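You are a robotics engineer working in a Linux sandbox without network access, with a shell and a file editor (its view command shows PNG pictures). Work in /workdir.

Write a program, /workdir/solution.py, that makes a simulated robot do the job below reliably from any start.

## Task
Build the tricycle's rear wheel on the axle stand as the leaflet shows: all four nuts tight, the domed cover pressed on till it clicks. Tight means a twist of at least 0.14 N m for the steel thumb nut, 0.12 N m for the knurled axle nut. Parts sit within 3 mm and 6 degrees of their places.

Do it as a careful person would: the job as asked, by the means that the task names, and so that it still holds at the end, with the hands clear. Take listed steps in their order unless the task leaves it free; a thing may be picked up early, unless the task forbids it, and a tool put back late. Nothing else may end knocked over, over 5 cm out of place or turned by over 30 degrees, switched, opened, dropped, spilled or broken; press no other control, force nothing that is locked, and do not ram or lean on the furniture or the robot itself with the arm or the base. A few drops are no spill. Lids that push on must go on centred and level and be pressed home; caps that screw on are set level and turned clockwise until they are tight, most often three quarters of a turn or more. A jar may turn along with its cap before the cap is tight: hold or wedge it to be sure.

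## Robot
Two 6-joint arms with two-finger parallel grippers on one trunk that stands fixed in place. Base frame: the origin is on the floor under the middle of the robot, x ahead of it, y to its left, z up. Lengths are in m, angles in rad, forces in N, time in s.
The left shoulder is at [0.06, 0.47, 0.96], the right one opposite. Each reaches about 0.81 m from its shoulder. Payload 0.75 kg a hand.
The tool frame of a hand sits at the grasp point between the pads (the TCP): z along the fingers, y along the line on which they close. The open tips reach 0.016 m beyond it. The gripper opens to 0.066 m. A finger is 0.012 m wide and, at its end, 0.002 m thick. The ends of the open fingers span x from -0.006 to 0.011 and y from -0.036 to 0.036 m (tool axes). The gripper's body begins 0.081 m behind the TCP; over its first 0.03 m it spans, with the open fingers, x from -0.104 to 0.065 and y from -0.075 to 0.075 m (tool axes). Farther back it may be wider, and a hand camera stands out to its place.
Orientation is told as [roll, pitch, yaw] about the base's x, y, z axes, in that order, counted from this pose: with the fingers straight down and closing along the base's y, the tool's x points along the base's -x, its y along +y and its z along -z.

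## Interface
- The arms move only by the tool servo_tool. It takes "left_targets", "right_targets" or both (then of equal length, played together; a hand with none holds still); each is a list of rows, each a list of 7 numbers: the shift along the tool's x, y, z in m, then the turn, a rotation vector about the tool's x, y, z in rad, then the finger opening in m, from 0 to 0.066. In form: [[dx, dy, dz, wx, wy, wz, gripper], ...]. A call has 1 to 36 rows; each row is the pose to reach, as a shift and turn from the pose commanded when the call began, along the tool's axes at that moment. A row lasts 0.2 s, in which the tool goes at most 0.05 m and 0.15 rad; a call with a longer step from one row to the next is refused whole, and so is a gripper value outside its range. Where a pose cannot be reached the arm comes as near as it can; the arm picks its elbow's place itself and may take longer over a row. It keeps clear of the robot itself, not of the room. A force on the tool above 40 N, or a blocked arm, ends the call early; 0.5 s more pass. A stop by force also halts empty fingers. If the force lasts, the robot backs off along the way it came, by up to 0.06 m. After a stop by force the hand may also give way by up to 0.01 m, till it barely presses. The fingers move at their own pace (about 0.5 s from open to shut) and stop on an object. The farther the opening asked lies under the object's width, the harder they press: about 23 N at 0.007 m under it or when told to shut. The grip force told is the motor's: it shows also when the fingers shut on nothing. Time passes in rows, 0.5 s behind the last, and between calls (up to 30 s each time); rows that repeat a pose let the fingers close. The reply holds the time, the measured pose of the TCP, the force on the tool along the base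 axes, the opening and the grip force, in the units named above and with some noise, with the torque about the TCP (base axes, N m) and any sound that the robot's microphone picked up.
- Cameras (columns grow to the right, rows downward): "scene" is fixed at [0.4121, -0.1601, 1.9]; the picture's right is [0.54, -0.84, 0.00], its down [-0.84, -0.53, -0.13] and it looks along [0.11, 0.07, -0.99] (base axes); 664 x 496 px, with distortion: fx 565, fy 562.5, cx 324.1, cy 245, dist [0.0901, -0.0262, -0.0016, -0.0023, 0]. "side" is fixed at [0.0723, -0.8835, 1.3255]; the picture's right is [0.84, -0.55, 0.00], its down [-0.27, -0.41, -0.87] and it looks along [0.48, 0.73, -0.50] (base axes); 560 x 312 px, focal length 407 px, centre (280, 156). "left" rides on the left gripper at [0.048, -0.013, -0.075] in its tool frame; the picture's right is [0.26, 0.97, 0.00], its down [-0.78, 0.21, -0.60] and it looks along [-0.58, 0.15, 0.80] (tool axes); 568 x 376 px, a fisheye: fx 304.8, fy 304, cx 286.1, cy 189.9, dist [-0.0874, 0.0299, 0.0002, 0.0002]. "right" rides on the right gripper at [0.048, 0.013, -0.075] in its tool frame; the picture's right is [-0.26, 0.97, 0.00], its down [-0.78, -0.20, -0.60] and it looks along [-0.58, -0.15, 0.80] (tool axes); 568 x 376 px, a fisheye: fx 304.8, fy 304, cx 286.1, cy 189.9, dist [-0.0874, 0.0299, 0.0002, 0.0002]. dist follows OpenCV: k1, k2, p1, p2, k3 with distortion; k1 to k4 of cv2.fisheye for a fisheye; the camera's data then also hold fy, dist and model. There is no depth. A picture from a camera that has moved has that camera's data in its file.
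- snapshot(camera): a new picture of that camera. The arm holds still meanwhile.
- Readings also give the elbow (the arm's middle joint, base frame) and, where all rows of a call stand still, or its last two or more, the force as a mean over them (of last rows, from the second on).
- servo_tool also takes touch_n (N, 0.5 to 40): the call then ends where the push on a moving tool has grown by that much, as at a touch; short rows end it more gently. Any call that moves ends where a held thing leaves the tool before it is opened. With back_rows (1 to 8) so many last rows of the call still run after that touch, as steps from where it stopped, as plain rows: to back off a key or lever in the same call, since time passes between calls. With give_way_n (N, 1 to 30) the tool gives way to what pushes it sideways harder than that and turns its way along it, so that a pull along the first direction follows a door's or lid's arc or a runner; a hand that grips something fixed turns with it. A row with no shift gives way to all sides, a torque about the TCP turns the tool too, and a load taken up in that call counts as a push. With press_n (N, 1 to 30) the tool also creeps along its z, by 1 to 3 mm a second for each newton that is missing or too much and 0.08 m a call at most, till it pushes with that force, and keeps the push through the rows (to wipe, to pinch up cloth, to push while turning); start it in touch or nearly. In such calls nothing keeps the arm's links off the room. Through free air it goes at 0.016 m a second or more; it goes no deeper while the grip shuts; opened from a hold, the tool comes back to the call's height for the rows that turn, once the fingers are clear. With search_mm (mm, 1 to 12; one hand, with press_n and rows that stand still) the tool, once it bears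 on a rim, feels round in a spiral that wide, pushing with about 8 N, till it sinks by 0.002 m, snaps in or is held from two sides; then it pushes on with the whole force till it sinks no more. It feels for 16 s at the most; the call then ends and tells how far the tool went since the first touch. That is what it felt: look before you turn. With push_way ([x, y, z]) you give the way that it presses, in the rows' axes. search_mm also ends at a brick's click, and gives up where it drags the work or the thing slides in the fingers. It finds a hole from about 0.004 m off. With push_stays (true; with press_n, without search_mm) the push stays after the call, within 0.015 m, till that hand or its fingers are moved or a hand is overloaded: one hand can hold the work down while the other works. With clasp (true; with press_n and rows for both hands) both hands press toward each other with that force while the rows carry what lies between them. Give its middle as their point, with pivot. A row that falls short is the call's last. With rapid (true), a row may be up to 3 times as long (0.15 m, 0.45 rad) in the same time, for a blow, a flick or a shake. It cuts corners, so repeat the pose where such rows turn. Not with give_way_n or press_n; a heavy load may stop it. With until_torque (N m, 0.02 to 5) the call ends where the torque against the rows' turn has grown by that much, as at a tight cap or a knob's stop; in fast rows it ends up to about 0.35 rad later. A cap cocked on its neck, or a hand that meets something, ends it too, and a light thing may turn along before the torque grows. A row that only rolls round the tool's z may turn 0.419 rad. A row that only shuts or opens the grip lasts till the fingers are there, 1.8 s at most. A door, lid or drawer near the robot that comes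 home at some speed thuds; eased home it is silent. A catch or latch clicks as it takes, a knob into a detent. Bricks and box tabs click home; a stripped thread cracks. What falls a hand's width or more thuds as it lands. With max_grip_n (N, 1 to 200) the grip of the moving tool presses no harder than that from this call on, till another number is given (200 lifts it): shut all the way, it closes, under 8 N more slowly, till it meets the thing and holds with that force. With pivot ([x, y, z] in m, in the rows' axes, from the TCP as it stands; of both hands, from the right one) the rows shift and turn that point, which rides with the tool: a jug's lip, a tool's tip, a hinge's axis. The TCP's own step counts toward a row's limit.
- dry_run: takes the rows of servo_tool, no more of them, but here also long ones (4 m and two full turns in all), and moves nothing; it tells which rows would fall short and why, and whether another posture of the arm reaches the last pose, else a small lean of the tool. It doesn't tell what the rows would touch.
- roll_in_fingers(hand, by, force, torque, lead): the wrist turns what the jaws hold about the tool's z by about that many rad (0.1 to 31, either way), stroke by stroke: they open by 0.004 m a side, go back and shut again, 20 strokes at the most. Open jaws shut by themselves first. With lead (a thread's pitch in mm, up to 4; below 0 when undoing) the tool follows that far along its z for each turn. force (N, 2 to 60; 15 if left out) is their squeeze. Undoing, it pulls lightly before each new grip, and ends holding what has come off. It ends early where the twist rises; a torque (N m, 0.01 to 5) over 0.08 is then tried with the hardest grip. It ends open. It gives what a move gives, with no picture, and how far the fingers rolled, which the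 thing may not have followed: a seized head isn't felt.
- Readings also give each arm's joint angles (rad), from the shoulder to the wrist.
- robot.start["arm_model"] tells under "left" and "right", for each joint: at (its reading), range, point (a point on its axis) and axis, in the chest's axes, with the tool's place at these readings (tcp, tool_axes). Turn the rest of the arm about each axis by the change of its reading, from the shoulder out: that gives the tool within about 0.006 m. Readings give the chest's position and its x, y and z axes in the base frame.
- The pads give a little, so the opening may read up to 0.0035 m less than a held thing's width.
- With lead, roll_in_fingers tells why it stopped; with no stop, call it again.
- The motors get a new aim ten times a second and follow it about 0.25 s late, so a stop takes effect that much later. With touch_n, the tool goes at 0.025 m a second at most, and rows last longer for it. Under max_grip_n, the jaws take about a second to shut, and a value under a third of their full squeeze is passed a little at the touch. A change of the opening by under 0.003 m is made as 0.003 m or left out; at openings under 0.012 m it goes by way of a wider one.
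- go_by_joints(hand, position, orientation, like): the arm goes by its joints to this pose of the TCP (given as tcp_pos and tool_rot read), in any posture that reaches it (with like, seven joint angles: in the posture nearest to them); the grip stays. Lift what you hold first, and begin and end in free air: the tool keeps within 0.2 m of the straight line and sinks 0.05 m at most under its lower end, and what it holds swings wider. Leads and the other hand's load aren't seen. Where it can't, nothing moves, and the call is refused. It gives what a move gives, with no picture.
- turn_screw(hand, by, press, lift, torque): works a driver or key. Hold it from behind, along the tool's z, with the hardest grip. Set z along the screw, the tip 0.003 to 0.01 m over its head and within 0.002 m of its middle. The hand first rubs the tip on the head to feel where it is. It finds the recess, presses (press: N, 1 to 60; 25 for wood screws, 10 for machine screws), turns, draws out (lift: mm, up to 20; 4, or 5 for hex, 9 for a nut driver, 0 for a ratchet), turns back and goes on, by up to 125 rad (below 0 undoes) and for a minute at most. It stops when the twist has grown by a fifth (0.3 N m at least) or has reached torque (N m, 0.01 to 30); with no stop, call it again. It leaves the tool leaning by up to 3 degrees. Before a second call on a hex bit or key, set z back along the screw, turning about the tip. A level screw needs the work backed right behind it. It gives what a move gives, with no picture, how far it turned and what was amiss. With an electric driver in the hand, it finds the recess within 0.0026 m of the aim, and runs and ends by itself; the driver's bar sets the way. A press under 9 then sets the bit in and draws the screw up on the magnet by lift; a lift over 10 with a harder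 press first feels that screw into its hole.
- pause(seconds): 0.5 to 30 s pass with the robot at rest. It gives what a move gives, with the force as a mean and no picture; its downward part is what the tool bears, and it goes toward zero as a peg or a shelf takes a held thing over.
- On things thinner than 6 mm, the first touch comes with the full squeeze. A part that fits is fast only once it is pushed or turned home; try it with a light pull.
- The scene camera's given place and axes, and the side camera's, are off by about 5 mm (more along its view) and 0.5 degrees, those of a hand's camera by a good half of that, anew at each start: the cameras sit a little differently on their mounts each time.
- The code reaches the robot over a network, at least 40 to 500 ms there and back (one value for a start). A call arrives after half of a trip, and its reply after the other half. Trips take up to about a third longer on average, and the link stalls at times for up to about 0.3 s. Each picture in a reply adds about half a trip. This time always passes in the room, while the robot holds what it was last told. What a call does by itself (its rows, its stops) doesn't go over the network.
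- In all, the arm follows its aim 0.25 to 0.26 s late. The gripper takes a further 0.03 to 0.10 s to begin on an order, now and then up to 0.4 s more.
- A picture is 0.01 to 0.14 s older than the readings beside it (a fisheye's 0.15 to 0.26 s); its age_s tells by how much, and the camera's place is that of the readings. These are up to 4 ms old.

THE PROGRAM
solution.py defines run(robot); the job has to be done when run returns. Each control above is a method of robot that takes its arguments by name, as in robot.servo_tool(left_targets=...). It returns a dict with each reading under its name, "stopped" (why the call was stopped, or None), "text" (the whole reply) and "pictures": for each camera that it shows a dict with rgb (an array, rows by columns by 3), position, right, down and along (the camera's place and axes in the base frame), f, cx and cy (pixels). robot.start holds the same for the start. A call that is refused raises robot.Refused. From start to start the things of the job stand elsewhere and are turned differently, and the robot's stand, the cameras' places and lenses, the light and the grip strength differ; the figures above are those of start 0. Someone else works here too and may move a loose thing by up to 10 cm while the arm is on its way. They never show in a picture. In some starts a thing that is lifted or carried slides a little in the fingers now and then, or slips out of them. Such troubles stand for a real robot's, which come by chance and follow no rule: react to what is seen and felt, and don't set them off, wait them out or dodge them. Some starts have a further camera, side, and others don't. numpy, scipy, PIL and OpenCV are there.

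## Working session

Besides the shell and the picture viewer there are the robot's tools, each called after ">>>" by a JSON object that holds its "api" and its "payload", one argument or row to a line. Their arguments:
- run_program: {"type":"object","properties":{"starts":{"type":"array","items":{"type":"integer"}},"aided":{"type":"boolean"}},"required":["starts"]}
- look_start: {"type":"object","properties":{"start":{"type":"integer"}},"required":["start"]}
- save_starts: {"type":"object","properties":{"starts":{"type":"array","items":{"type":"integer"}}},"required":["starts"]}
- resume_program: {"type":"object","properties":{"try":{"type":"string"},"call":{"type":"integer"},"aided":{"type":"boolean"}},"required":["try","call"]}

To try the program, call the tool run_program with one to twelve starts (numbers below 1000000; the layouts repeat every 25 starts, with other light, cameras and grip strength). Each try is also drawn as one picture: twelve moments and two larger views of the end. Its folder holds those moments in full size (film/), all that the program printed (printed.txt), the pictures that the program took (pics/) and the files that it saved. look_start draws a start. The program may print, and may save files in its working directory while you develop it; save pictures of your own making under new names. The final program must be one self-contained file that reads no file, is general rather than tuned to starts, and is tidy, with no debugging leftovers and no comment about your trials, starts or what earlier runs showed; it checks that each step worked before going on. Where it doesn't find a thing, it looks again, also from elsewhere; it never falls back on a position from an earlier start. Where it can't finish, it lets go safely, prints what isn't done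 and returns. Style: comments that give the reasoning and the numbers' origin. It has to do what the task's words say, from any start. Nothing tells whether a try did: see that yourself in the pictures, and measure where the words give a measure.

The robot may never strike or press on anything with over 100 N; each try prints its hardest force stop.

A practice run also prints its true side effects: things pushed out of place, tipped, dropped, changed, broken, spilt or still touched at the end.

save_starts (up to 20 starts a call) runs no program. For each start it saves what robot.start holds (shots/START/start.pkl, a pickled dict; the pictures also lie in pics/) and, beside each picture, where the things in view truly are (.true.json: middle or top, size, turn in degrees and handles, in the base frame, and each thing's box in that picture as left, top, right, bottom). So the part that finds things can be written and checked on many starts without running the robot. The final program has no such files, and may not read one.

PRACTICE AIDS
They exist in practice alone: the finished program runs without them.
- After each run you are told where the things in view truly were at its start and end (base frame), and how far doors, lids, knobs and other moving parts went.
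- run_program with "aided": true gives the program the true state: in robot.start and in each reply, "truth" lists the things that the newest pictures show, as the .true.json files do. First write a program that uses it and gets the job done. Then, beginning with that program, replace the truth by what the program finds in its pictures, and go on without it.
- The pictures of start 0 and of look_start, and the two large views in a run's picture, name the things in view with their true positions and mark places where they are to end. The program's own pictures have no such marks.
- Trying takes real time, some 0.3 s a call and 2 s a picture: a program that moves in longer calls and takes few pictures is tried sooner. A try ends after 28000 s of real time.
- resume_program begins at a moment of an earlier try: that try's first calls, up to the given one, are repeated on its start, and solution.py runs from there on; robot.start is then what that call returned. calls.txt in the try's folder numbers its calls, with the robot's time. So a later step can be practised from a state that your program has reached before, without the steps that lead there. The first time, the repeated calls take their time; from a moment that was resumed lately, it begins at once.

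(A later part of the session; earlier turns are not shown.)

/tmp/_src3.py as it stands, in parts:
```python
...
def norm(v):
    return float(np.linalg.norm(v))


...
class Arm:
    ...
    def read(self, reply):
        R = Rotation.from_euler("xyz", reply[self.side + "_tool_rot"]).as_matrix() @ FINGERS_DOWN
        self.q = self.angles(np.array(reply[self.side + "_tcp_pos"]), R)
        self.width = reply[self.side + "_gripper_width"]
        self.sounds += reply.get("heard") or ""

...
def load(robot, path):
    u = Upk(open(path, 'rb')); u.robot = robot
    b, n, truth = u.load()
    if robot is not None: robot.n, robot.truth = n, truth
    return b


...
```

>>> {"api": "run_program", "payload": {
  "starts": [65,63,57,79,93,86,53,58,64,69,71,73],
  "aided": true
}}

```text
start 65: the program ran to its end; ended at 1647 s after 785 calls; force stops 0; side effects: none; picture: runs/039_start65/film.png
truly, at the start (base frame, m): black axle collar middle [0.433, 0.119, 0.751], turned -25.0 degrees; studded wheel disc middle [0.708, -0.309, 0.765], turned -89.0 degrees; solid tyre middle [0.637, 0.143, 0.76], turned -89.0 degrees; drilled wheel disc middle [0.579, -0.479, 0.757], turned -99.0 degrees; nylon wheel bush middle [0.633, 0.329, 0.749], turned -108.0 degrees; thick axle washer middle [0.49, 0.13, 0.759], turned -90.0 degrees; steel thumb nut middle [0.561, -0.242, 0.759], turned 145.0 degrees; steel thumb nut middle [0.457, -0.239, 0.759], turned -122.0 degrees; steel thumb nut middle [0.569, -0.351, 0.759], turned -120.0 degrees; knurled axle nut middle [0.507, 0.067, 0.755], turned 125.0 degrees; domed axle cover middle [0.45, -0.113, 0.759], turned 31.0 degrees; wheel board middle [0.6, -0.1, 0.752], turned -90.0 degrees; axle stand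 middle [0.64, -0.1, 0.795], turned -90.0 degrees
truly, at the end (base frame, m): black axle collar middle [0.624, -0.094, 0.779], turned 79.0 degrees; studded wheel disc middle [0.624, -0.094, 0.801], turned 0.0 degrees; solid tyre middle [0.625, -0.094, 0.799], turned -82.0 degrees; drilled wheel disc middle [0.625, -0.094, 0.807], turned 120.0 degrees; nylon wheel bush middle [0.624, -0.094, 0.816], turned -120.0 degrees; thick axle washer middle [0.624, -0.094, 0.827], turned 9.0 degrees; steel thumb nut middle [0.586, -0.116, 0.812], turned 28.0 degrees; steel thumb nut middle [0.662, -0.116, 0.812], turned -138.0 degrees; steel thumb nut middle [0.624, -0.05, 0.812], turned 16.0 degrees; knurled axle nut middle [0.623, -0.094, 0.837], turned 115.0 degrees; domed axle cover middle [0.623, -0.094, 0.841], turned -29.0 degrees
The wheel is built: four nuts tight, the cover clicked home.
!end: calls 785 t=1647 cpu=164

start 63: the program ran to its end; ended at 1587 s after 675 calls; force stops 0; side effects: none; picture: runs/039_start63/film.png
truly, at the start (base frame, m): black axle collar middle [0.594, 0.268, 0.746], turned -115.0 degrees; studded wheel disc middle [0.626, -0.345, 0.765], turned -90.0 degrees; solid tyre middle [0.601, 0.107, 0.76], turned 22.0 degrees; drilled wheel disc middle [0.533, -0.531, 0.757], turned -20.0 degrees; nylon wheel bush middle [0.393, 0.091, 0.758], turned -81.0 degrees; thick axle washer middle [0.44, 0.08, 0.759], turned -90.0 degrees; steel thumb nut middle [0.485, -0.27, 0.759], turned -124.0 degrees; steel thumb nut middle [0.414, -0.184, 0.759], turned 25.0 degrees; steel thumb nut middle [0.354, -0.357, 0.75], turned -45.0 degrees; knurled axle nut middle [0.38, 0.032, 0.75], turned -68.0 degrees;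 domed axle cover middle [0.439, -0.053, 0.759], turned -87.0 degrees; wheel board middle [0.55, -0.15, 0.752], turned -90.0 degrees; axle stand middle [0.59, -0.15, 0.795], turned -90.0 degrees
truly, at the end (base frame, m): studded wheel disc middle [0.591, -0.15, 0.801], turned 50.0 degrees; solid tyre middle [0.591, -0.15, 0.799], turned 109.0 degrees; drilled wheel disc middle [0.592, -0.15, 0.807], turned 49.0 degrees; nylon wheel bush middle [0.394, 0.091, 0.758], turned -81.0 degrees; thick axle washer middle [0.441, 0.08, 0.759], turned -90.0 degrees; steel thumb nut middle [0.633, -0.136, 0.812], turned -13.0 degrees; steel thumb nut middle [0.558, -0.122, 0.812], turned -169.0 degrees; steel thumb nut middle [0.592, -0.225, 0.823], turned 14.0 degrees; knurled axle nut middle [0.379, 0.032, 0.75], turned -67.0 degrees; domed axle cover middle [0.44, -0.053, 0.759], turned -87.0 degrees; wheel board middle [0.551, -0.15, 0.752], turned -90.0 degrees
Trying again: the tyre would not go on.
Stopped: the thumb nut is nowhere to be seen. Not done: thumb nut, bush, washer, axle nut, cover.
!end: calls 675 t=1586 cpu=168

start 57: the program ran to its end; ended at 1594 s after 778 calls; force stops 0; side effects: none; picture: runs/039_start57/film.png
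truly, at the start (base frame, m): black axle collar middle [0.585, 0.306, 0.755], turned -32.0 degrees; studded wheel disc middle [0.626, -0.245, 0.765], turned -90.0 degrees; solid tyre middle [0.58, 0.149, 0.76], turned 175.0 degrees; drilled wheel disc middle [0.47, -0.423, 0.757], turned 172.0 degrees; nylon wheel bush middle [0.491, 0.288, 0.758], turned -34.0 degrees; thick axle washer middle [0.44, 0.18, 0.759], turned -90.0 degrees; steel thumb nut middle [0.409, -0.12, 0.759], turned -129.0 degrees; steel thumb nut middle [0.513, -0.174, 0.759], turned 139.0 degrees; steel thumb nut middle [0.411, -0.307, 0.759], turned -130.0 degrees; knurled axle nut middle [0.379, 0.13, 0.75], turned 86.0 degrees; domed axle cover middle [0.44, 0.055, 0.759], turned -90.0 degrees; wheel board middle [0.55, -0.05, 0.752], turned -90.0 degrees; axle stand middle [0.59, -0.05, 0.795], turned -90.0 degrees
truly, at the end (base frame, m): studded wheel disc middle [0.571, -0.059, 0.801], turned -3.0 degrees; solid tyre middle [0.571, -0.059, 0.799], turned -151.0 degrees; drilled wheel disc middle [0.571, -0.059, 0.807], turned 116.0 degrees; nylon wheel bush middle [0.571, -0.059, 0.816], turned 27.0 degrees; thick axle washer middle [0.571, -0.06, 0.827], turned -12.0 degrees; steel thumb nut middle [0.608, -0.083, 0.812], turned 37.0 degrees; steel thumb nut middle [0.531, -0.079, 0.812], turned 101.0 degrees; steel thumb nut middle [0.573, -0.015, 0.812], turned 106.0 degrees; domed axle cover middle [0.57, -0.059, 0.841], turned -101.0 degrees
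The wheel is built: four nuts tight, the cover clicked home.
!end: calls 778 t=1593 cpu=111

start 79: the program ran to its end; ended at 2247 s after 917 calls; force stops 0; side effects: none; picture: runs/039_start79/film.png
truly, at the start (base frame, m): black axle collar middle [0.43, 0.123, 0.755], turned -93.0 degrees; studded wheel disc middle [0.555, -0.47, 0.765], turned -163.0 degrees; solid tyre middle [0.505, -0.025, 0.76], turned -90.0 degrees; drilled wheel disc middle [0.318, -0.626, 0.757], turned -8.0 degrees; nylon wheel bush middle [0.483, 0.107, 0.758], turned -98.0 degrees; thick axle washer middle [0.34, -0.02, 0.759], turned -90.0 degrees; steel thumb nut middle [0.309, -0.294, 0.759], turned 69.0 degrees; steel thumb nut middle [0.421, -0.387, 0.759], turned -40.0 degrees; steel thumb nut middle [0.424, -0.451, 0.759], turned 61.0 degrees; knurled axle nut middle [0.282, -0.107, 0.751], turned -70.0 degrees; domed axle cover middle [0.627, -0.273, 0.755], turned -25.0 degrees; axle stand middle [0.49, -0.25, 0.795], turned -90.0 degrees; wheel board middle [0.45, -0.25, 0.752], turned -90.0 degrees; wheel leaflet middle [0.784, -0.219, 0.873], turned -90.0 degrees
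truly, at the end (base frame, m): studded wheel disc middle [0.521, -0.221, 0.801], turned -18.0 degrees; solid tyre middle [0.52, -0.221, 0.799], turned 55.0 degrees; drilled wheel disc middle [0.521, -0.221, 0.807], turned 101.0 degrees; nylon wheel bush middle [0.491, -0.249, 0.811], turned 147.0 degrees; thick axle washer middle [0.341, -0.02, 0.759], turned -90.0 degrees; steel thumb nut middle [0.478, -0.23, 0.812], turned -34.0 degrees; steel thumb nut middle [0.534, -0.179, 0.812], turned 119.0 degrees; steel thumb nut middle [0.55, -0.253, 0.812], turned 159.0 degrees; knurled axle nut middle [0.282, -0.108, 0.75], turned -70.0 degrees; domed axle cover middle [0.55, -0.608, 0.759], turned -105.0 degrees; wheel board middle [0.451, -0.25, 0.752], turned -90.0 degrees; axle stand middle [0.52, -0.221, 0.795], turned -92.0 degrees
Trying again: neither hand can get at the bush.
Stopped: the bush is nowhere to be seen. Not done: bush, washer, axle nut, cover.
!end: calls 917 t=2246 cpu=428

start 93: the program ran to its end; ended at 1835 s after 888 calls; force stops 0; side effects: none; picture: runs/039_start93/film.png
truly, at the start (base frame, m): black axle collar middle [0.478, 0.153, 0.755], turned 92.0 degrees; studded wheel disc middle [0.576, -0.395, 0.765], turned -90.0 degrees; solid tyre middle [0.582, 0.018, 0.76], turned 99.0 degrees; drilled wheel disc middle [0.405, -0.529, 0.757], turned -102.0 degrees; nylon wheel bush middle [0.462, 0.236, 0.749], turned 17.0 degrees; thick axle washer middle [0.39, 0.03, 0.759], turned -90.0 degrees; steel thumb nut middle [0.369, -0.158, 0.759], turned -121.0 degrees; steel thumb nut middle [0.658, -0.207, 0.759], turned 60.0 degrees; steel thumb nut middle [0.583, -0.494, 0.759], turned 32.0 degrees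; knurled axle nut middle [0.326, -0.276, 0.751], turned -86.0 degrees; domed axle cover middle [0.46, -0.324, 0.759], turned 121.0 degrees; wheel board middle [0.5, -0.2, 0.752], turned -90.0 degrees; axle stand middle [0.54, -0.2, 0.795], turned -90.0 degrees
truly, at the end (base frame, m): black axle collar middle [0.545, -0.2, 0.779], turned 105.0 degrees; studded wheel disc middle [0.545, -0.2, 0.801], turned 112.0 degrees; solid tyre middle [0.545, -0.201, 0.799], turned -69.0 degrees; drilled wheel disc middle [0.545, -0.201, 0.807], turned 112.0 degrees; nylon wheel bush middle [0.545, -0.2, 0.816], turned 40.0 degrees; thick axle washer middle [0.545, -0.2, 0.827], turned -117.0 degrees; steel thumb nut middle [0.58, -0.227, 0.812], turned 21.0 degrees; steel thumb nut middle [0.504, -0.217, 0.812], turned 29.0 degrees; steel thumb nut middle [0.551, -0.156, 0.812], turned -136.0 degrees; knurled axle nut middle [0.545, -0.2, 0.837], turned 118.0 degrees; domed axle cover middle [0.545, -0.2, 0.841], turned 124.0 degrees; wheel board middle [0.501, -0.2, 0.752], turned -90.0 degrees; axle stand middle [0.545, -0.2, 0.795], turned -90.0 degrees
The wheel is built: four nuts tight, the cover clicked home.
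!end: calls 888 t=1835 cpu=233

start 86: the program ran to its end; ended at 1554 s after 758 calls; force stops 0; side effects: none; picture: runs/039_start86/film.png
truly, at the start (base frame, m): black axle collar middle [0.453, 0.134, 0.755], turned -78.0 degrees; studded wheel disc middle [0.702, -0.44, 0.765], turned 104.0 degrees; solid tyre middle [0.672, 0.133, 0.76], turned 86.0 degrees; drilled wheel disc middle [0.528, -0.505, 0.757], turned -90.0 degrees; nylon wheel bush middle [0.465, 0.222, 0.749], turned 113.0 degrees; thick axle washer middle [0.49, 0.03, 0.759], turned -90.0 degrees; steel thumb nut middle [0.531, -0.315, 0.759], turned -93.0 degrees; steel thumb nut middle [0.483, -0.149, 0.759], turned -157.0 degrees; steel thumb nut middle [0.432, -0.397, 0.75], turned -28.0 degrees; knurled axle nut middle [0.441, -0.176, 0.755], turned -46.0 degrees; domed axle cover middle [0.49, -0.095, 0.759], turned -90.0 degrees; wheel board middle [0.6, -0.2, 0.752], turned -90.0 degrees; axle stand middle [0.64, -0.2, 0.795], turned -90.0 degrees
truly, at the end (base frame, m): black axle collar middle [0.642, -0.201, 0.779], turned -43.0 degrees; studded wheel disc middle [0.642, -0.201, 0.801], turned -147.0 degrees; solid tyre middle [0.643, -0.201, 0.799], turned 67.0 degrees; drilled wheel disc middle [0.643, -0.201, 0.807], turned -28.0 degrees; nylon wheel bush middle [0.642, -0.201, 0.816], turned -160.0 degrees; thick axle washer middle [0.642, -0.201, 0.827], turned -56.0 degrees; steel thumb nut middle [0.666, -0.238, 0.812], turned -22.0 degrees; steel thumb nut middle [0.662, -0.161, 0.812], turned 0.0 degrees; steel thumb nut middle [0.598, -0.203, 0.812], turned 179.0 degrees; knurled axle nut middle [0.642, -0.201, 0.837], turned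 -13.0 degrees; domed axle cover middle [0.642, -0.201, 0.841], turned -148.0 degrees; wheel board middle [0.602, -0.2, 0.752], turned -90.0 degrees
The wheel is built: four nuts tight, the cover clicked home.
!end: calls 758 t=1554 cpu=103

start 53: the program ran to its end; ended at 1561 s after 804 calls; force stops 0; side effects: none; picture: runs/039_start53/film.png
truly, at the start (base frame, m): black axle collar middle [0.547, 0.339, 0.746], turned -80.0 degrees; studded wheel disc middle [0.677, -0.358, 0.765], turned 75.0 degrees; solid tyre middle [0.692, 0.212, 0.76], turned -1.0 degrees; drilled wheel disc middle [0.471, -0.46, 0.757], turned 158.0 degrees; nylon wheel bush middle [0.562, 0.203, 0.758], turned -113.0 degrees; thick axle washer middle [0.49, 0.13, 0.759], turned -90.0 degrees; steel thumb nut middle [0.582, -0.242, 0.759], turned 164.0 degrees; steel thumb nut middle [0.492, -0.27, 0.759], turned 145.0 degrees; steel thumb nut middle [0.533, -0.337, 0.759], turned 29.0 degrees; knurled axle nut middle [0.441, -0.098, 0.755], turned 137.0 degrees; domed axle cover middle [0.472, -0.033, 0.759], turned -173.0 degrees
truly, at the end (base frame, m): black axle collar middle [0.634, -0.103, 0.779], turned -53.0 degrees; studded wheel disc middle [0.633, -0.103, 0.801], turned 107.0 degrees; solid tyre middle [0.634, -0.103, 0.799], turned -43.0 degrees; drilled wheel disc middle [0.634, -0.103, 0.807], turned -14.0 degrees; nylon wheel bush middle [0.633, -0.103, 0.816], turned -85.0 degrees; thick axle washer middle [0.633, -0.103, 0.827], turned -14.0 degrees; steel thumb nut middle [0.591, -0.116, 0.812], turned 104.0 degrees; steel thumb nut middle [0.643, -0.06, 0.812], turned -114.0 degrees; steel thumb nut middle [0.666, -0.133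, 0.812], turned 6.0 degrees; knurled axle nut middle [0.633, -0.103, 0.837], turned 83.0 degrees; domed axle cover middle [0.633, -0.103, 0.841], turned -166.0 degrees
The wheel is built: four nuts tight, the cover clicked home.
!end: calls 804 t=1561 cpu=113

start 58: the program ran to its end; ended at 1721 s after 889 calls; force stops 0; side effects: none; picture: runs/039_start58/film.png
truly, at the start (base frame, m): black axle collar middle [0.564, 0.323, 0.755], turned -61.0 degrees; studded wheel disc middle [0.626, -0.245, 0.765], turned -90.0 degrees; solid tyre middle [0.627, 0.176, 0.76], turned 3.0 degrees; drilled wheel disc middle [0.481, -0.423, 0.757], turned -88.0 degrees; nylon wheel bush middle [0.488, 0.196, 0.758], turned 170.0 degrees; thick axle washer middle [0.44, 0.18, 0.759], turned -90.0 degrees; steel thumb nut middle [0.502, -0.166, 0.759], turned -157.0 degrees; steel thumb nut middle [0.446, -0.021, 0.759], turned -3.0 degrees; steel thumb nut middle [0.412, -0.268, 0.759], turned -151.0 degrees; knurled axle nut middle [0.38, 0.058, 0.75], turned 171.0 degrees; domed axle cover middle [0.437, -0.082, 0.759], turned -41.0 degrees; wheel board middle [0.55, -0.05, 0.752], turned -90.0 degrees
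truly, at the end (base frame, m): black axle collar middle [0.551, -0.073, 0.779], turned -45.0 degrees; studded wheel disc middle [0.551, -0.074, 0.801], turned 127.0 degrees; solid tyre middle [0.551, -0.074, 0.799], turned 159.0 degrees; drilled wheel disc middle [0.551, -0.073, 0.807], turned 6.0 degrees; nylon wheel bush middle [0.55, -0.073, 0.816], turned 157.0 degrees; thick axle washer middle [0.55, -0.073, 0.827], turned -87.0 degrees; steel thumb nut middle [0.591, -0.091, 0.812], turned -46.0 degrees; steel thumb nut middle [0.516, -0.1, 0.812], turned -61.0 degrees; steel thumb nut middle [0.545, -0.03, 0.812], turned -41.0 degrees; knurled axle nut middle [0.55, -0.073, 0.837], turned -166.0 degrees; domed axle cover middle [0.55, -0.073, 0.841], turned -24.0 degrees
Trying again: the thumb nut is not between the fingers.
Trying again: the thumb nut is not between the fingers.
Trying again: the thumb nut is not between the fingers.
The wheel is built: four nuts tight, the cover clicked home.
!end: calls 889 t=1720 cpu=178

start 64: the program ran to its end; ended at 1211 s after 487 calls; force stops 0; side effects: none; picture: runs/039_start64/film.png
truly, at the start (base frame, m): black axle collar middle [0.526, 0.339, 0.746], turned -47.0 degrees; studded wheel disc middle [0.676, -0.295, 0.765], turned -90.0 degrees; solid tyre middle [0.676, 0.162, 0.76], turned -47.0 degrees; drilled wheel disc middle [0.549, -0.476, 0.757], turned 85.0 degrees; nylon wheel bush middle [0.448, 0.244, 0.758], turned -116.0 degrees; thick axle washer middle [0.49, 0.13, 0.759], turned -90.0 degrees; steel thumb nut middle [0.454, -0.219, 0.759], turned 21.0 degrees; steel thumb nut middle [0.541, -0.24, 0.759], turned -82.0 degrees; steel thumb nut middle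 [0.49, -0.289, 0.759], turned -90.0 degrees; knurled axle nut middle [0.43, -0.026, 0.75], turned -91.0 degrees; domed axle cover middle [0.503, -0.138, 0.759], turned -111.0 degrees; wheel board middle [0.6, -0.1, 0.752], turned -90.0 degrees; axle stand middle [0.64, -0.1, 0.795], turned -90.0 degrees
truly, at the end (base frame, m): black axle collar middle [0.64, -0.1, 0.779], turned -138.0 degrees; studded wheel disc middle [0.64, -0.1, 0.801], turned -12.0 degrees; solid tyre middle [0.659, -0.103, 0.803], turned -95.0 degrees; drilled wheel disc middle [0.549, -0.476, 0.757], turned 85.0 degrees; nylon wheel bush middle [0.448, 0.244, 0.758], turned -116.0 degrees; thick axle washer middle [0.49, 0.13, 0.759], turned -90.0 degrees; steel thumb nut middle [0.454, -0.219, 0.759], turned 21.0 degrees; steel thumb nut middle [0.541, -0.24, 0.759], turned -82.0 degrees; steel thumb nut middle [0.49, -0.289, 0.759], turned -90.0 degrees; knurled axle nut middle [0.43, -0.026, 0.75], turned -91.0 degrees; domed axle cover middle [0.503, -0.138, 0.759], turned -111.0 degrees
!  [174] stopped: stopped in row 5 (right hand): the held thing left the tool; the commanded pose is now the measured one
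Trying again: stopped in row 5 (right hand): the held thing left the tool; the commanded pose is now the measured one.
Stopped: the tyre is nowhere to be seen. Not done: tyre, drilled disc, thumb nut, thumb nut, thumb nut, bush, washer, axle nut, cover.
!end: calls 487 t=1211 cpu=426

start 69: the program ran to its end; ended at 1505 s after 754 calls; force stops 0; side effects: none; picture: runs/039_start69/film.png
truly, at the start (base frame, m): black axle collar middle [0.54, 0.304, 0.755], turned -70.0 degrees; studded wheel disc middle [0.626, -0.245, 0.765], turned -90.0 degrees; solid tyre middle [0.605, 0.175, 0.76], turned -90.0 degrees; drilled wheel disc middle [0.437, -0.435, 0.757], turned 39.0 degrees; nylon wheel bush middle [0.614, 0.373, 0.749], turned -80.0 degrees; thick axle washer middle [0.44, 0.18, 0.759], turned -90.0 degrees; steel thumb nut middle [0.409, -0.128, 0.759], turned -23.0 degrees; steel thumb nut middle [0.395, -0.072, 0.759], turned -164.0 degrees; steel thumb nut middle [0.581, -0.345, 0.759], turned 161.0 degrees; knurled axle nut middle [0.379, 0.138, 0.75], turned -67.0 degrees; domed axle cover middle [0.459, -0.184, 0.759], turned -81.0 degrees; wheel board middle [0.55, -0.05, 0.752], turned -90.0 degrees; axle stand middle [0.59, -0.05, 0.795], turned -90.0 degrees
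truly, at the end (base frame, m): studded wheel disc middle [0.594, -0.047, 0.801], turned -7.0 degrees; solid tyre middle [0.595, -0.048, 0.799], turned -63.0 degrees; drilled wheel disc middle [0.595, -0.047, 0.807], turned 112.0 degrees; nylon wheel bush middle [0.594, -0.048, 0.816], turned -136.0 degrees; thick axle washer middle [0.594, -0.047, 0.827], turned -83.0 degrees; steel thumb nut middle [0.599, -0.004, 0.812], turned 65.0 degrees; steel thumb nut middle [0.629, -0.074, 0.812], turned -133.0 degrees; steel thumb nut middle [0.554, -0.065, 0.812], turned 50.0 degrees; knurled axle nut middle [0.594, -0.048, 0.837], turned -152.0 degrees; domed axle cover middle [0.594, -0.048, 0.841], turned -149.0 degrees
The wheel is built: four nuts tight, the cover clicked home.
!end: calls 754 t=1505 cpu=131

start 71: the program ran to its end; ended at 1599 s after 755 calls; force stops 0; side effects: none; picture: runs/039_start71/film.png
truly, at the start (base frame, m): black axle collar middle [0.492, 0.15, 0.755], turned 130.0 degrees; studded wheel disc middle [0.626, -0.245, 0.765], turned -90.0 degrees; solid tyre middle [0.632, 0.215, 0.76], turned 93.0 degrees; drilled wheel disc middle [0.526, -0.434, 0.757], turned -1.0 degrees; nylon wheel bush middle [0.487, 0.25, 0.758], turned -125.0 degrees; thick axle washer middle [0.44, 0.18, 0.759], turned -90.0 degrees; steel thumb nut middle [0.451, -0.217, 0.759], turned -24.0 degrees; steel thumb nut middle [0.397, -0.139, 0.759], turned 8.0 degrees; steel thumb nut middle [0.404, -0.395, 0.759], turned -87.0 degrees; knurled axle nut middle [0.383, -0.03, 0.751], turned 105.0 degrees; domed axle cover middle [0.458, -0.009, 0.759], turned -150.0 degrees; wheel board middle [0.55, -0.05, 0.752], turned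 -90.0 degrees; axle stand middle [0.59, -0.05, 0.795], turned -90.0 degrees
truly, at the end (base frame, m): black axle collar middle [0.583, -0.049, 0.779], turned 149.0 degrees; studded wheel disc middle [0.583, -0.049, 0.801], turned -4.0 degrees; solid tyre middle [0.583, -0.05, 0.799], turned 113.0 degrees; drilled wheel disc middle [0.583, -0.048, 0.807], turned -126.0 degrees; nylon wheel bush middle [0.583, -0.048, 0.816], turned -127.0 degrees; thick axle washer middle [0.583, -0.049, 0.827], turned -84.0 degrees; steel thumb nut middle [0.543, -0.068, 0.812], turned -50.0 degrees; steel thumb nut middle [0.586, -0.005, 0.812], turned -158.0 degrees; steel thumb nut middle [0.619, -0.074, 0.812], turned 27.0 degrees; knurled axle nut middle [0.583, -0.049, 0.837], turned -31.0 degrees; domed axle cover middle [0.583, -0.049, 0.841], turned -133.0 degrees
The wheel is built: four nuts tight, the cover clicked home.
!end: calls 755 t=1599 cpu=107

start 73: the program ran to its end; ended at 1523 s after 808 calls; force stops 0; side effects: none; picture: runs/039_start73/film.png
truly, at the start (base frame, m): black axle collar middle [0.564, 0.244, 0.755], turned -55.0 degrees; studded wheel disc middle [0.676, -0.295, 0.765], turned -90.0 degrees; solid tyre middle [0.653, 0.116, 0.76], turned 173.0 degrees; drilled wheel disc middle [0.476, -0.423, 0.757], turned -158.0 degrees; nylon wheel bush middle [0.461, 0.257, 0.758], turned -48.0 degrees; thick axle washer middle [0.49, 0.13, 0.759], turned -90.0 degrees; steel thumb nut middle [0.492, -0.098, 0.759], turned 49.0 degrees; steel thumb nut middle [0.497, -0.158, 0.759], turned -94.0 degrees; steel thumb nut middle [0.462, -0.282, 0.759], turned -39.0 degrees; knurled axle nut middle [0.43,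 -0.197, 0.75], turned 133.0 degrees; domed axle cover middle [0.502, -0.01, 0.759], turned 68.0 degrees; wheel board middle [0.6, -0.1, 0.752], turned -90.0 degrees; axle stand middle [0.64, -0.1, 0.795], turned -90.0 degrees
truly, at the end (base frame, m): black axle collar middle [0.638, -0.1, 0.779], turned -42.0 degrees; studded wheel disc middle [0.638, -0.1, 0.801], turned 109.0 degrees; solid tyre middle [0.639, -0.101, 0.799], turned -167.0 degrees; drilled wheel disc middle [0.638, -0.1, 0.807], turned 110.0 degrees; nylon wheel bush middle [0.638, -0.1, 0.816], turned -90.0 degrees; thick axle washer middle [0.637, -0.1, 0.827], turned -63.0 degrees; steel thumb nut middle [0.596, -0.115, 0.812], turned -84.0 degrees; steel thumb nut middle [0.646, -0.057, 0.812], turned 10.0 degrees; steel thumb nut middle [0.671, -0.129, 0.812], turned 46.0 degrees; knurled axle nut middle [0.637, -0.1, 0.837], turned -1.0 degrees; domed axle cover middle [0.637, -0.1, 0.841], turned 26.0 degrees
The wheel is built: four nuts tight, the cover clicked home.
!end: calls 808 t=1523 cpu=124
```

```bash
cd /workdir; cat > tmp/walk.py <<'E'
import sys,glob,pickle,re,numpy as np
np.set_printoptions(precision=0,suppress=True)
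for run in sorted(glob.glob('/workdir/runs/%s'%sys.argv[1])):
    L=pickle.load(open(run+'/log.pkl','rb')); st={}
    for e in L:
        for t in e['rep'].get('truth') or []:
            if t['name']=='axle stand': st[e['n']]=np.array(t['centre'][:2])*1e3
    txt=open(run+'/out.txt').read()
    marks=[(int(m[2]),m[1]) for m in re.finditer(r'== state (\d\d) at call (\d+)',txt)]
    s0=st[min(st)]; out=[]; last=s0
    for n,tag in marks:
        k=max(k for k in st if k<=n); d=st[k]-last; last=st[k]
        if np.linalg.norm(d)>1.5: out.append('%s:%s'%(tag,d))
    print(run[-2:],' '.join(out))
E
python3 tmp/walk.py '039_*'; echo; python3 tmp/walk.py '037_*'; sed -n '/state 04/,/state 06/p' runs/039_start58/out.txt | cut -c1-150
```

```text
53 06:[ 2. -1.] 10:[-11.  -1.]
57 06:[-1. -2.] 10:[-19.  -6.]
58 06:[-2. -3.] 07:[-15. -11.] 10:[-22.  -8.]
63 
64 
65 06:[ 2. -1.] 10:[-21.   9.]
69 05:[2. 0.] 06:[4. 1.] 07:[4. 0.] 10:[-6.  2.]
71 07:[2. 0.] 10:[-9.  4.]
73 05:[-1. -2.] 10:[-1.  3.]
79 
86 05:[2. 0.]
93 06:[2. 0.]

51 06:[2. 0.] 10:[-2.  0.]
52 05:[2. 0.] 07:[ 4. -1.] 10:[-20.   7.]
54 05:[2. 0.] 06:[2. 0.] 07:[4. 0.]
57 06:[ 2. -1.] 07:[ 4. -1.] 10:[-31. -10.]
60 05:[4. 0.] 06:[2. 1.] 07:[ 4. -1.]
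61 
62 01:[-2. -1.] 05:[3. 0.] 06:[2. 0.] 07:[2. 0.]
63 03:[-4. -1.] 05:[3. 0.] 06:[4. 0.]
65 05:[ 2. -1.] 06:[ 3. -1.] 07:[3. 0.] 10:[-12.  -2.]
66 03:[-4. -2.] 05:[3. 0.] 06:[4. 0.] 07:[ 0. -2.] 10:[-16.  -1.]
68 05:[2. 0.]
72 10:[-1. -2.]
== state 04 at call 197, t=351, cpu=60
   real 14 min
 [199] pick thumb nut right at [ -89.1 -115.4    0.1] tilt 0 slant 25 az 70 seat ease 0.75
      settle 1 [ 0.  -0.4  2.6] [-0.1 -0.1 -0.2]
 [204]   closed 18.5 of 19.8 33.2 moved [-0.1 -0.2 -0.1]
 [206]   hold m 0.85/0.81 n 98 shift [-0.1  0.2  0.1] turn [-0.3 -1.  -0. ] w 18.5 est-true [-1.6 -0.5 -1. ] z 32.3 tilt 0 yaw -156.0
 [206] put on thumb nut ease 0.63 angle -46
 [208]   hold m 0.76/0.73 n 100 shift [ 0.4 -0.2 -0.7] turn [-0.4 -0.3  0. ] w 18.5 est-true [-0.1  0.4 -1. ] z 106.3 tilt 1 yaw 175.0
 [213]   hold m 0.81/0.77 n 99 shift [-0.4  0.2  0.3] turn [ 0.   0.3 -0. ] w 18.5 est-true [-0.8  0.6 -0.7] z 72.3 tilt 1 yaw 176.0
      settle 4 [-0.3 -0.2 -1.7] [-0.1  0.  -0.2]
 [218]   hold m 0.76/0.71 n 99 shift [-0.2 -0.   0.1] turn [-0.1  0.4  0. ] w 18.5 est-true [-0.6  0.1 -0.8] z 65.3 tilt 1 yaw 175.0
 [218]   line_up [-0.6 -0.2 65.5] tilt [-0.2  0.3 -0.1]
 [219]   slide_on [-0.1  0.4 58.4] tilt [-0.1 -0.   0.3]
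 [220]   hold m 0.67/0.50 n 101 shift [-0.3  0.1  0.3] turn [ 0.2 -0.4  0. ] w 18.5 est-true [-1.  -0.4 -0.7] z 58.3 tilt 1 yaw 175.0
 [221]   glide   az 42 -> 28 (27) [-0.5  0.7  0.7] Tz 0.04 w 18.5 t 389.2
 [225]   gauge m 0.72/0.67 n 106 [-0.5 -0.1 57.9] tilt 1.2 est-true [ 0.1  0.3 -0.4] z 58.3 tilt 0 yaw 161.0
 [225] screw
 [225] turn wheel from -46 by 54
 [236]   now at 2
      settle 1 [-1.   0.9 -0.9] [ 0.1  0.1 -0. ]
 [243]   glide 0.07  az 83 -> -6 (-7) [-0.9  8.   0. ] Tz 0.06 w 18.5 t 421.9
 [247]   glide 0.07  az 83 -> -6 (-7) [0.7 7.  3. ] Tz 0.05 w 18.5 t 433.2
 [253]   gauge m 0.80/0.78 n 147 [-0.1 -0.3 56.8] tilt 0.8 est-true [-0.7 -0.7 -0.5] z 57.3 tilt 0 yaw 131.0
 [256]   glide 0.07  az 83 -> -7 (-7) [0.4 6.9 1.5] Tz 0.04 w 18.5 t 455.9
 [260]   glide 0.07  az 83 -> -6 (-7) [0.1 7.1 1.4] Tz 0.05 w 18.5 t 467.2
 [264]   gauge m 0.79/0.77 n 146 [-0.1 -0.3 55.8] tilt 0.9 est-true [-0.9 -0.5 -0.5] z 56.3 tilt 0 yaw 42.0
 [275]   gauge m 0.70/0.65 n 133 [ 0.3 -0.3 54.9] tilt 1.2 est-true [-0.7 -0.3 -0.4] z 55.3 tilt 0 yaw -47.0
 [278]   glide 0.07  az 83 -> -6 (-7) [0.  7.5 1. ] Tz 0.08 w 18.5 t 514.2
 [286]   gauge m 0.73/0.71 n 146 [-0.5 -0.1 54. ] tilt 1.3 est-true [-1.  -0.8 -0.3] z 54.3 tilt 0 yaw -138.0
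 [295]   glide 0.07 STOP az 83 -> 81 (-7) [0.5 5.2 2.6] Tz -0.12 w 18.5 t 557.5
      settle 1 [ 0.9  0.2 -1.7] [ 0.2 -0.1  0.4]
 [299]   glide 0.2 STOP az 84 -> 3 (-7) [ 2.  26.9 -0.3] Tz -0.20 w 18.5 t 567.2
      settle 2 [ 0.6 -0.5  2.1] [-0.1  0.2  0.4]
 [304]   glide 0.2 STOP az 84 -> 27 (-7) [ 3.  28.7  2. ] Tz -0.12 w 18.5 t 578.6
      settle 1 [-1.7 -0.2 -2.2] [0.4 0.1 0.3]
 [308]   glide 0.14 STOP az 83 -> 31 (-7) [-1.1 25.2 -1.5] Tz -0.11 w 18.5 t 588.6
 [311] tight after 6.4 turns
 [312]   gauge None
 [314]   gauge m 0.76/0.66 n 103 [-0.2 -0.6 53.7] tilt 1.3 est-true [-0.7  0.2  0.4] z 53.3 tilt 0 yaw 170.0
== state 05 at call 314, t=596, cpu=73
   real 27 min
 [314] turn wheel from -27 by -43
      settle 2 [1.2 0.  0.9] [ 0.1 -0.1  0.1]
 [320]   closed 18.5 of 19.8 32.7 moved [-0.2  0.1 -0.4]
 [321]   glide   az 62 -> 16 (15) [ 0.6  0.7 -1.4] Tz 0.21 w 18.5 t 608.9
 [325]   now at -71
 [327] pick thumb nut right at [-181.5 -217.2    0.1] tilt 0 slant 25 az 90 seat ease 0.67
 [332]   closed 18.7 of 19.8 32.8 moved [-0.  -0.  -0.2]
 [334]   hold m 0.75/0.72 n 102 shift [ 1.   0.1 -0.9] turn [-0.8 -0.5  0. ] w 18.7 est-true [-0.4 -1.3 -2.1] z 30.3 tilt 0 yaw -151.0
 [334] put on thumb nut ease 0.67 angle 49
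 [336] stand shifted [-1.  -0.7  0. ] match 0.62/0.64
 [336]   hold m 0.75/0.68 n 100 shift [-0.2  0.  -0.1] turn [ 0.2 -0.3  0. ] w 18.7 est-true [-0.5 -0.5 -1.3] z 105.3 tilt 1 yaw 156.0
 [340]   hold m 0.81/0.76 n 101 shift [-0.7  0.1  0.6] turn [ 0.1 -0.  -0. ] w 18.7 est-true [-0.7 -0.3 -0.2] z 72.3 tilt 1 yaw 157.0
 [345]   hold m 0.84/0.81 n 101 shift [-0.1  0.   0.1] turn [-0. -0. -0.] w 18.7 est-true [-1.4 -0.2  0.1] z 67.3 tilt 1 yaw 156.0
 [345]   line_up [-0.5  0.3 67.4] tilt [-0.  -0.  -0.3]
 [346]   slide_on [ 0.6  0.1 58.2] tilt [-0.2 -0.2  0.2]
 [347]   hold m 0.77/0.73 n 101 shift [-0.3 -0.   0.2] turn [-0.2 -0.   0. ] w 18.7 est-true [-1.8 -0.1 -0.1] z 58.3 tilt 1 yaw 156.0
 [348]   glide   az 38 -> 23 (23) [-0.4  0.8  1.1] Tz 0.06 w 18.7 t 650.1
 [352]   gauge m 0.77/0.74 n 105 [ 0.3  0.4 58.4] tilt 0.6 est-true [-1.1  0.5  0.1] z 58.3 tilt 0 yaw 141.0
 [352] screw
 [352] turn wheel from 46 by -38
      settle 2 [-0.7  1.1  1.3] [-0.2 -0.1  0. ]
 [364]   now at 11
 [380]   gauge m 0.81/0.79 n 147 [ 0.1 -0.2 56.7] tilt 0.7 est-true [-0.7 -1.  -0.6] z 57.3 tilt 0 yaw 10.0
 [381]   glide 0.07  az 83 -> -7 (-7) [1.5 7.5 2.4] Tz 0.05 w 18.5 t 714.9
      settle 1 [-0.5 -1.9  1.4] [-0.1 -0.2 -0.1]
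 [392]   gauge m 0.74/0.68 n 149 [ 0.4 -0.4 55.8] tilt 0.9 est-true [-1.2 -0.1 -0.5] z 56.3 tilt 0 yaw -80.0
 [403] stand shifted [ 0.4 -1.6  0. ] match 0.53/0.56
 [403]   gauge m 0.76/0.73 n 150 [ 0.4 -0.3 54.8] tilt 0.8 est-true [-0.6 -0.8 -0.5] z 55.3 tilt 0 yaw -168.0
 [404]   glide 0.07  az 83 -> -7 (-7) [0.5 6.9 1.3] Tz 0.08 w 18.5 t 771.3
 [414]   gauge m 0.75/0.73 n 147 [ 0.8 -0.5 53.7] tilt 1.0 est-true [-0.5 -0.7 -0.6] z 54.3 tilt 0 yaw 100.0
 [421]   glide 0.07  az 83 -> -7 (-7) [-1.3 10.3  0.3] Tz 0.14 w 18.5 t 815.7
 [423]   glide 0.07 STOP az 83 -> 81 (-7) [-2.   4.7  1.7] Tz -0.10 w 18.5 t 819.7
 [427]   glide 0.2 STOP az 83 -> 3 (-7) [ 2.9 29.2  0.4] Tz -0.16 w 18.5 t 829.3
      settle 1 [0.7 0.3 2. ] [ 0.3 -0.2  0.3]
 [431]   glide 0.2 STOP az 83 -> 37 (-7) [-0.2 22.1  2.7] Tz -0.13 w 18.5 t 838.8
      settle 1 [ 0.6  2.  -1.2] [ 0.2 -0.1  0.1]
 [435]   glide 0.14 STOP az 83 -> 32 (-7) [-1.8 25.2 -1. ] Tz -0.14 w 18.2 t 847.8
 [438] tight after 6.6 turns
 [439]   gauge m 0.79/0.74 n 114 [ 0.1 -1.2 53.4] tilt 1.2 est-true [-1.5  0.3  0.1] z 53.3 tilt 0 yaw 54.0
== state 06 at call 439, t=852, cpu=83
```

```bash
cd /workdir; sed -n '/state 09/,/state 10/p' runs/039_start58/out.txt | sed -n '/screw/,$p' | cut -c1-150;  sed -n '/state 06/,/state 07/p' runs/039_start58/out.txt | sed -n '/screw/,$p' | cut -c1-150
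```

```text
 [784] screw
 [799] stand shifted [-4.  -0.9  0. ] match 0.55/0.53
 [799]   gauge m 0.72/0.53 n 131 [-0.1  0.4 87.5] tilt 1.0 est-true [ 6.7  3.2 -0.8] z 88.3 tilt 0 yaw 70.0
 [811] stand shifted [-3.8 -1.8  0. ] match 0.52/0.49
 [811]   gauge m 0.71/0.53 n 149 [-0.1  0.3 86.2] tilt 1.1 est-true [ 6.9  2.3 -0.1] z 86.3 tilt 0 yaw -18.0
 [823] stand shifted [-4.3 -1.3  0. ] match 0.51/0.45
 [823]   gauge m 0.67/0.49 n 150 [-0.   0.  84.8] tilt 1.0 est-true [ 6.6  2.6 -0.5] z 85.3 tilt 0 yaw -111.0
      settle 1 [ 1.7 -0.  -0.4] [0.2 0.  0.1]
 [836] stand shifted [-5.3 -2.   0. ] match 0.51/0.47
 [836]   gauge m 0.69/0.55 n 129 [ 0.   0.1 83.2] tilt 1.1 est-true [ 7.5  2.6 -0.1] z 83.3 tilt 0 yaw 166.0
      settle 1 [ 0.2  1.5 -0. ] [ 0.1 -0.1  0.2]
 [844]   glide 0.07 STOP az 83 -> 38 (-7) [-0.6  5.   0. ] Tz -0.22 w 20.5 t 1649.4
      settle 1 [-0.6  1.  -2.3] [0.3 0.2 0.3]
 [848]   glide 0.2 STOP az 83 -> 57 (-7) [-2.3  1.4 -0.7] Tz -0.24 w 20.5 t 1656.5
      settle 2 [-1.7  0.8 -2.2] [0.5 0.4 0.3]
 [853]   glide 0.2 STOP az 83 -> 83 (-7) [-2.8  1.7 -1.2] Tz -0.12 w 20.5 t 1664.0
      settle 1 [ 0.   1.1 -2. ] [0.7 0.3 0.1]
 [857]   glide 0.12 STOP az 83 -> 83 (-7) [-1.5  2.8 -1.1] Tz -0.09 w 20.5 t 1669.7
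 [860] tight after 5.9 turns
 [861] stand shifted [-4.2 -1.2  0. ] match 0.52/0.53
 [861]   gauge m 0.62/0.50 n 130 [-0.2 -0.2 82.7] tilt 0.5 est-true [7.1 1.9 0.4] z 82.3 tilt 0 yaw -166.0
== state 10 at call 861, t=1674, cpu=172
 [496] screw
 [496] turn wheel from 46 by -38
 [508]   now at 5
 [514]   glide 0.07  az 83 -> -6 (-7) [1.4 6.7 2.4] Tz 0.08 w 18.7 t 977.9
 [524]   gauge m 0.77/0.74 n 143 [-0.6 -0.7 56.8] tilt 0.8 est-true [-2.   0.3 -0.5] z 57.3 tilt 0 yaw -138.0
 [529]   glide 0.07  az 83 -> -6 (-7) [0.3 6.8 2.1] Tz 0.08 w 18.5 t 1016.2
 [534]   glide   az -7 -> 79 (83) [  3.9 -33.3  -1.6] Tz -0.57 w 31.0 t 1029.5
 [535] view not placed
 [535]   gauge None
      settle 2 [2.4 1.4 0.9] [-0.  -0.1  0.5]
Trying again: the thumb nut is not between the fingers.
== state mishap538 at call 538, t=1039, cpu=102
 [544] view not placed
 [544]   gauge None
 [546] view not placed
 [546]   gauge None
 [546] screw
 [548] view not placed
      settle 3 [ 1.6 -1.3  4. ] [-0.1 -0.3 -0.2]
Trying again: the thumb nut is not between the fingers.
== state mishap553 at call 553, t=1069, cpu=110
 [559] view not placed
 [559]   gauge None
 [561] view not placed
 [561]   gauge None
 [561] screw
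 [563] view not placed
      settle 3 [-0.9 -1.   0.8] [-0.  -0.2 -0.1]
Trying again: the thumb nut is not between the fingers.
== state mishap569 at call 569, t=1099, cpu=117
 [575] view not placed
 [575]   gauge None
 [577] stand shifted [ 4.2 -0.1  0. ] match 0.40/0.49
 [577]   gauge None
 [577] screw
 [577] turn wheel from 47 by -39
 [579] stand shifted [ 0.8 -2.6  0. ] match 0.38/0.40
      settle 1 [-1.1 -0.3  1.3] [ 0.2 -0.1  0.1]
      settle 3 [-0.7 -0.1 -2.1] [-0.   0.3 -0. ]
 [589] stand shifted [-1.4  2.8  0. ] match 0.48/0.54
 [589]   now at 14
 [591] stand shifted [ 2.2 -4.1  0. ] match 0.37/0.45
 [602]   glide 0.07  az 82 -> -7 (-8) [2.1 6.8 1.9] Tz 0.06 w 18.7 t 1167.0
 [606]   gauge m 0.72/0.69 n 147 [-0.7 -0.3 54.3] tilt 0.9 est-true [18.2  7.8 -1. ] z 55.3 tilt 0 yaw 47.0
 [617]   gauge m 0.71/0.69 n 144 [-0.9  0.1 53.3] tilt 0.9 est-true [17.6  8.8 -1. ] z 54.3 tilt 0 yaw -49.0
 [624]   glide 0.07 STOP az 82 -> -7 (-8) [ 0.1 11.5  1.6] Tz -0.05 w 18.5 t 1226.3
      settle 1 [-0.5  1.5 -1.6] [0.2 0.2 0.3]
 [628]   glide 0.2 STOP az 82 -> 11 (-8) [ 1.8 30.1 -1.8] Tz -0.12 w 18.5 t 1237.6
      settle 3 [-1.2  1.  -2.5] [0.2 0.4 0.2]
 [634]   glide 0.2 STOP az 82 -> 5 (-8) [-0.3 32.5 -2.4] Tz -0.21 w 18.5 t 1251.8
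      settle 3 [-1.   1.4 -2.5] [ 0.1  0.1 -0.2]
 [640]   glide 0.14 STOP az 82 -> 60 (-8) [-3.2 14.2 -2.2] Tz -0.07 w 18.5 t 1262.5
 [643] tight after 4.1 turns
 [644] stand shifted [-0.6 -1.7  0. ] match 0.53/0.59
 [644]   gauge m 0.78/0.70 n 94 [-0.1 -0.6 52.7] tilt 1.3 est-true [17.9  9.4 -0.6] z 53.3 tilt 0 yaw -73.0
== state 07 at call 644, t=1267, cpu=136
```

```bash
cd /workdir; sed -n '/state 06/,/state 08/p' runs/039_start79/out.txt | sed -n '/screw/,$p' | cut -c1-150 | head -70; python3 tmp/walk.py '039_start79'; grep -n "stand shifted" runs/039_start79/out.txt | cut -c1-100 | head -40
```

```text
 [394] screw
 [394] turn wheel from 50 by -42
 [404]   now at 8
 [419]   gauge m 0.68/0.60 n 132 [-0.  -0.6 56.8] tilt 0.1 est-true [ 0.   0.7 -0.5] z 57.3 tilt 0 yaw -92.0
 [430]   gauge m 0.68/0.62 n 134 [ 0.  -0.4 55.9] tilt 0.2 est-true [-0.7  0.4 -0.4] z 56.3 tilt 0 yaw 179.0
 [441]   gauge m 0.68/0.61 n 132 [-0.4 -0.  54.8] tilt 0.1 est-true [-0.4  0.7 -0.5] z 55.3 tilt 0 yaw 89.0
 [452]   gauge m 0.72/0.67 n 132 [-0.2 -0.1 53.9] tilt 0.5 est-true [-0.1  0.7 -0.4] z 54.3 tilt 0 yaw -2.0
 [459]   glide 0.07 STOP az 71 -> -16 (-19) [1.3 5.6 1. ] Tz -0.04 w 18.4 t 990.6
 [463]   glide 0.2  az 72 -> -17 (-19) [ 0.9 12.6  0.1] Tz 0.17 w 18.4 t 1003.4
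 [466]   glide 0.2 STOP az 72 -> 37 (-19) [-1.8 15.7  0.3] Tz -0.07 w 18.6 t 1011.5
      settle 1 [ 0.1  1.5 -1.9] [0.4 0.2 0. ]
 [470]   glide 0.14 STOP az 71 -> 35 (-19) [-3.8 14.7 -1.6] Tz -0.11 w 18.4 t 1020.4
 [473] tight after 6.5 turns
 [474]   gauge m 0.74/0.70 n 99 [-0.3 -0.3 54. ] tilt 0.9 est-true [-1.   0.4  0.7] z 53.3 tilt 0 yaw -32.0
== state 07 at call 474, t=1025, cpu=77
   real 41 min
 [476] pick bush right at [ -7.7 357.1   0.1] tilt 0 slant 45 az 50 seat ease 0.63
 [483]   closed 24.0 of 26.0 33.5 moved [ 1.  -0.3  0.8]
 [485]   hold m 0.76/0.63 n 142 shift [ 1.7 -0.   1.1] turn [-0.2 -1.  -0. ] w 24.0 est-true [-1.1  0.9 -0. ] z 34.3 tilt 0 yaw -97.0
 [485] put on bush ease 0.50 
 [487] view not placed
 [487]   hold m 0.76/0.61 n 141 shift [ 0.4 -0.  -0.3] turn [ 0.1 -0.2 -0. ] w 24.0 est-true [-0.4 -1.  -0.2] z 105.3 tilt 0 yaw 147.0
 [490] view not placed
 [490]   hold m 0.72/0.59 n 142 shift [ 0.1 -0.1 -0.1] turn [-0.2 -0.   0. ] w 24.0 est-true [-1.  -1.6 -0.4] z 99.3 tilt 1 yaw 147.0
 [492] view not placed
 [492]   hold m 0.74/0.59 n 142 shift [ 0.1  0.  -0.1] turn [0.1 0.1 0. ] w 24.0 est-true [-0.5 -2.3 -0.4] z 96.3 tilt 1 yaw 147.0
 [492]   line_up [-0.6 -0.5 96.9] tilt [0.1 0.1 0.1]
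 [496]   slide_on [ 0.2 -0.  55. ] tilt [ 0.1  0.  -0.1]
 [497] view not placed
 [497]   hold m 0.67/0.55 n 49 shift [ 0.2 -0.1  0.1] turn [ 0.4  0.9 -0. ] w 24.0 est-true [-0.6 -1.7 -0.4] z 55.3 tilt 1 yaw 147.0
 [501] view not placed
 [501]   gauge None
 [503] stand shifted [6.6 3.3 0. ] match 0.49/0.54
 [503]   gauge None
 [517] stand shifted [2.6 3.9 0. ] match 0.43/0.48
 [521] view not placed
 [525] view not placed
 [533] stand shifted [ 5.6 -1.   0. ] match 0.39/0.47
 [533] survey: missing 0
 [551] stand shifted [4.4 0.1 0. ] match 0.33/0.40
 [556] view not placed
 [570] stand shifted [10.5  6.8  0. ] match 0.60/0.55
 [574] stand shifted [-8.9 -1.8  0. ] match 0.43/0.43
 [576] stand shifted [ 6.1 -0.9  0. ] match 0.47/0.60
 [590] stand shifted [5.5 5.9 0. ] match 0.55/0.54
 [594] stand shifted [-2.3  1.2  0. ] match 0.47/0.52
 [596] stand shifted [-1.3 -0.7  0. ] match 0.63/0.67
 [596] survey: missing 1
 [610] stand shifted [ 1.8 10.4  0. ] match 0.52/0.49
 [612] view not placed
 [623] survey: missing 0
Trying again: neither hand can get at the bush.
== state mishap625 at call 625, t=1471, cpu=246
 [689] survey: missing 1
 [703] stand shifted [4.5 3.8 0. ] match 0.47/0.45
 [705] view not placed
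 [721] view not placed
 [723] stand shifted [-3.1 -4.8  0. ] match 0.77/0.70
 [745] survey: missing 1
 [761] view not placed
 [777] stand shifted [-1.  -1.7  0. ] match 0.77/0.78
 [801] survey: missing 1
 [859] survey: missing 1
 [915] survey: missing 1
Stopped: the bush is nowhere to be seen. Not done: bush, washer, axle nut, cover.
settles 128 mean tries 0.66 err pct [0.8 1.6 2.4]
  truth studded disc [ 0.7  1.4 52.3] tilt 0 z 36.3
  truth tyre [-0.3  1.4 50.3] tilt 0 z 39.3
  truth drilled disc [ 0.7  1.4 58.3] tilt 0 z 50.3
  truth bush [-29.3 -26.6  62.3] tilt 0 z 53.3
79 
101: [265] stand shifted [ 0.8 -1.9  0. ] match 0.68/0.65
176: [503] stand shifted [6.6 3.3 0. ] match 0.49/0.54
178: [517] stand shifted [2.6 3.9 0. ] match 0.43/0.48
181: [533] stand shifted [ 5.6 -1.   0. ] match 0.39/0.47
183: [551] stand shifted [4.4 0.1 0. ] match 0.33/0.40
185: [570] stand shifted [10.5  6.8  0. ] match 0.60/0.55
186: [574] stand shifted [-8.9 -1.8  0. ] match 0.43/0.43
187: [576] stand shifted [ 6.1 -0.9  0. ] match 0.47/0.60
188: [590] stand shifted [5.5 5.9 0. ] match 0.55/0.54
189: [594] stand shifted [-2.3  1.2  0. ] match 0.47/0.52
190: [596] stand shifted [-1.3 -0.7  0. ] match 0.63/0.67
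192: [610] stand shifted [ 1.8 10.4  0. ] match 0.52/0.49
198: [703] stand shifted [4.5 3.8 0. ] match 0.47/0.45
201: [723] stand shifted [-3.1 -4.8  0. ] match 0.77/0.70
204: [777] stand shifted [-1.  -1.7  0. ] match 0.77/0.78
```

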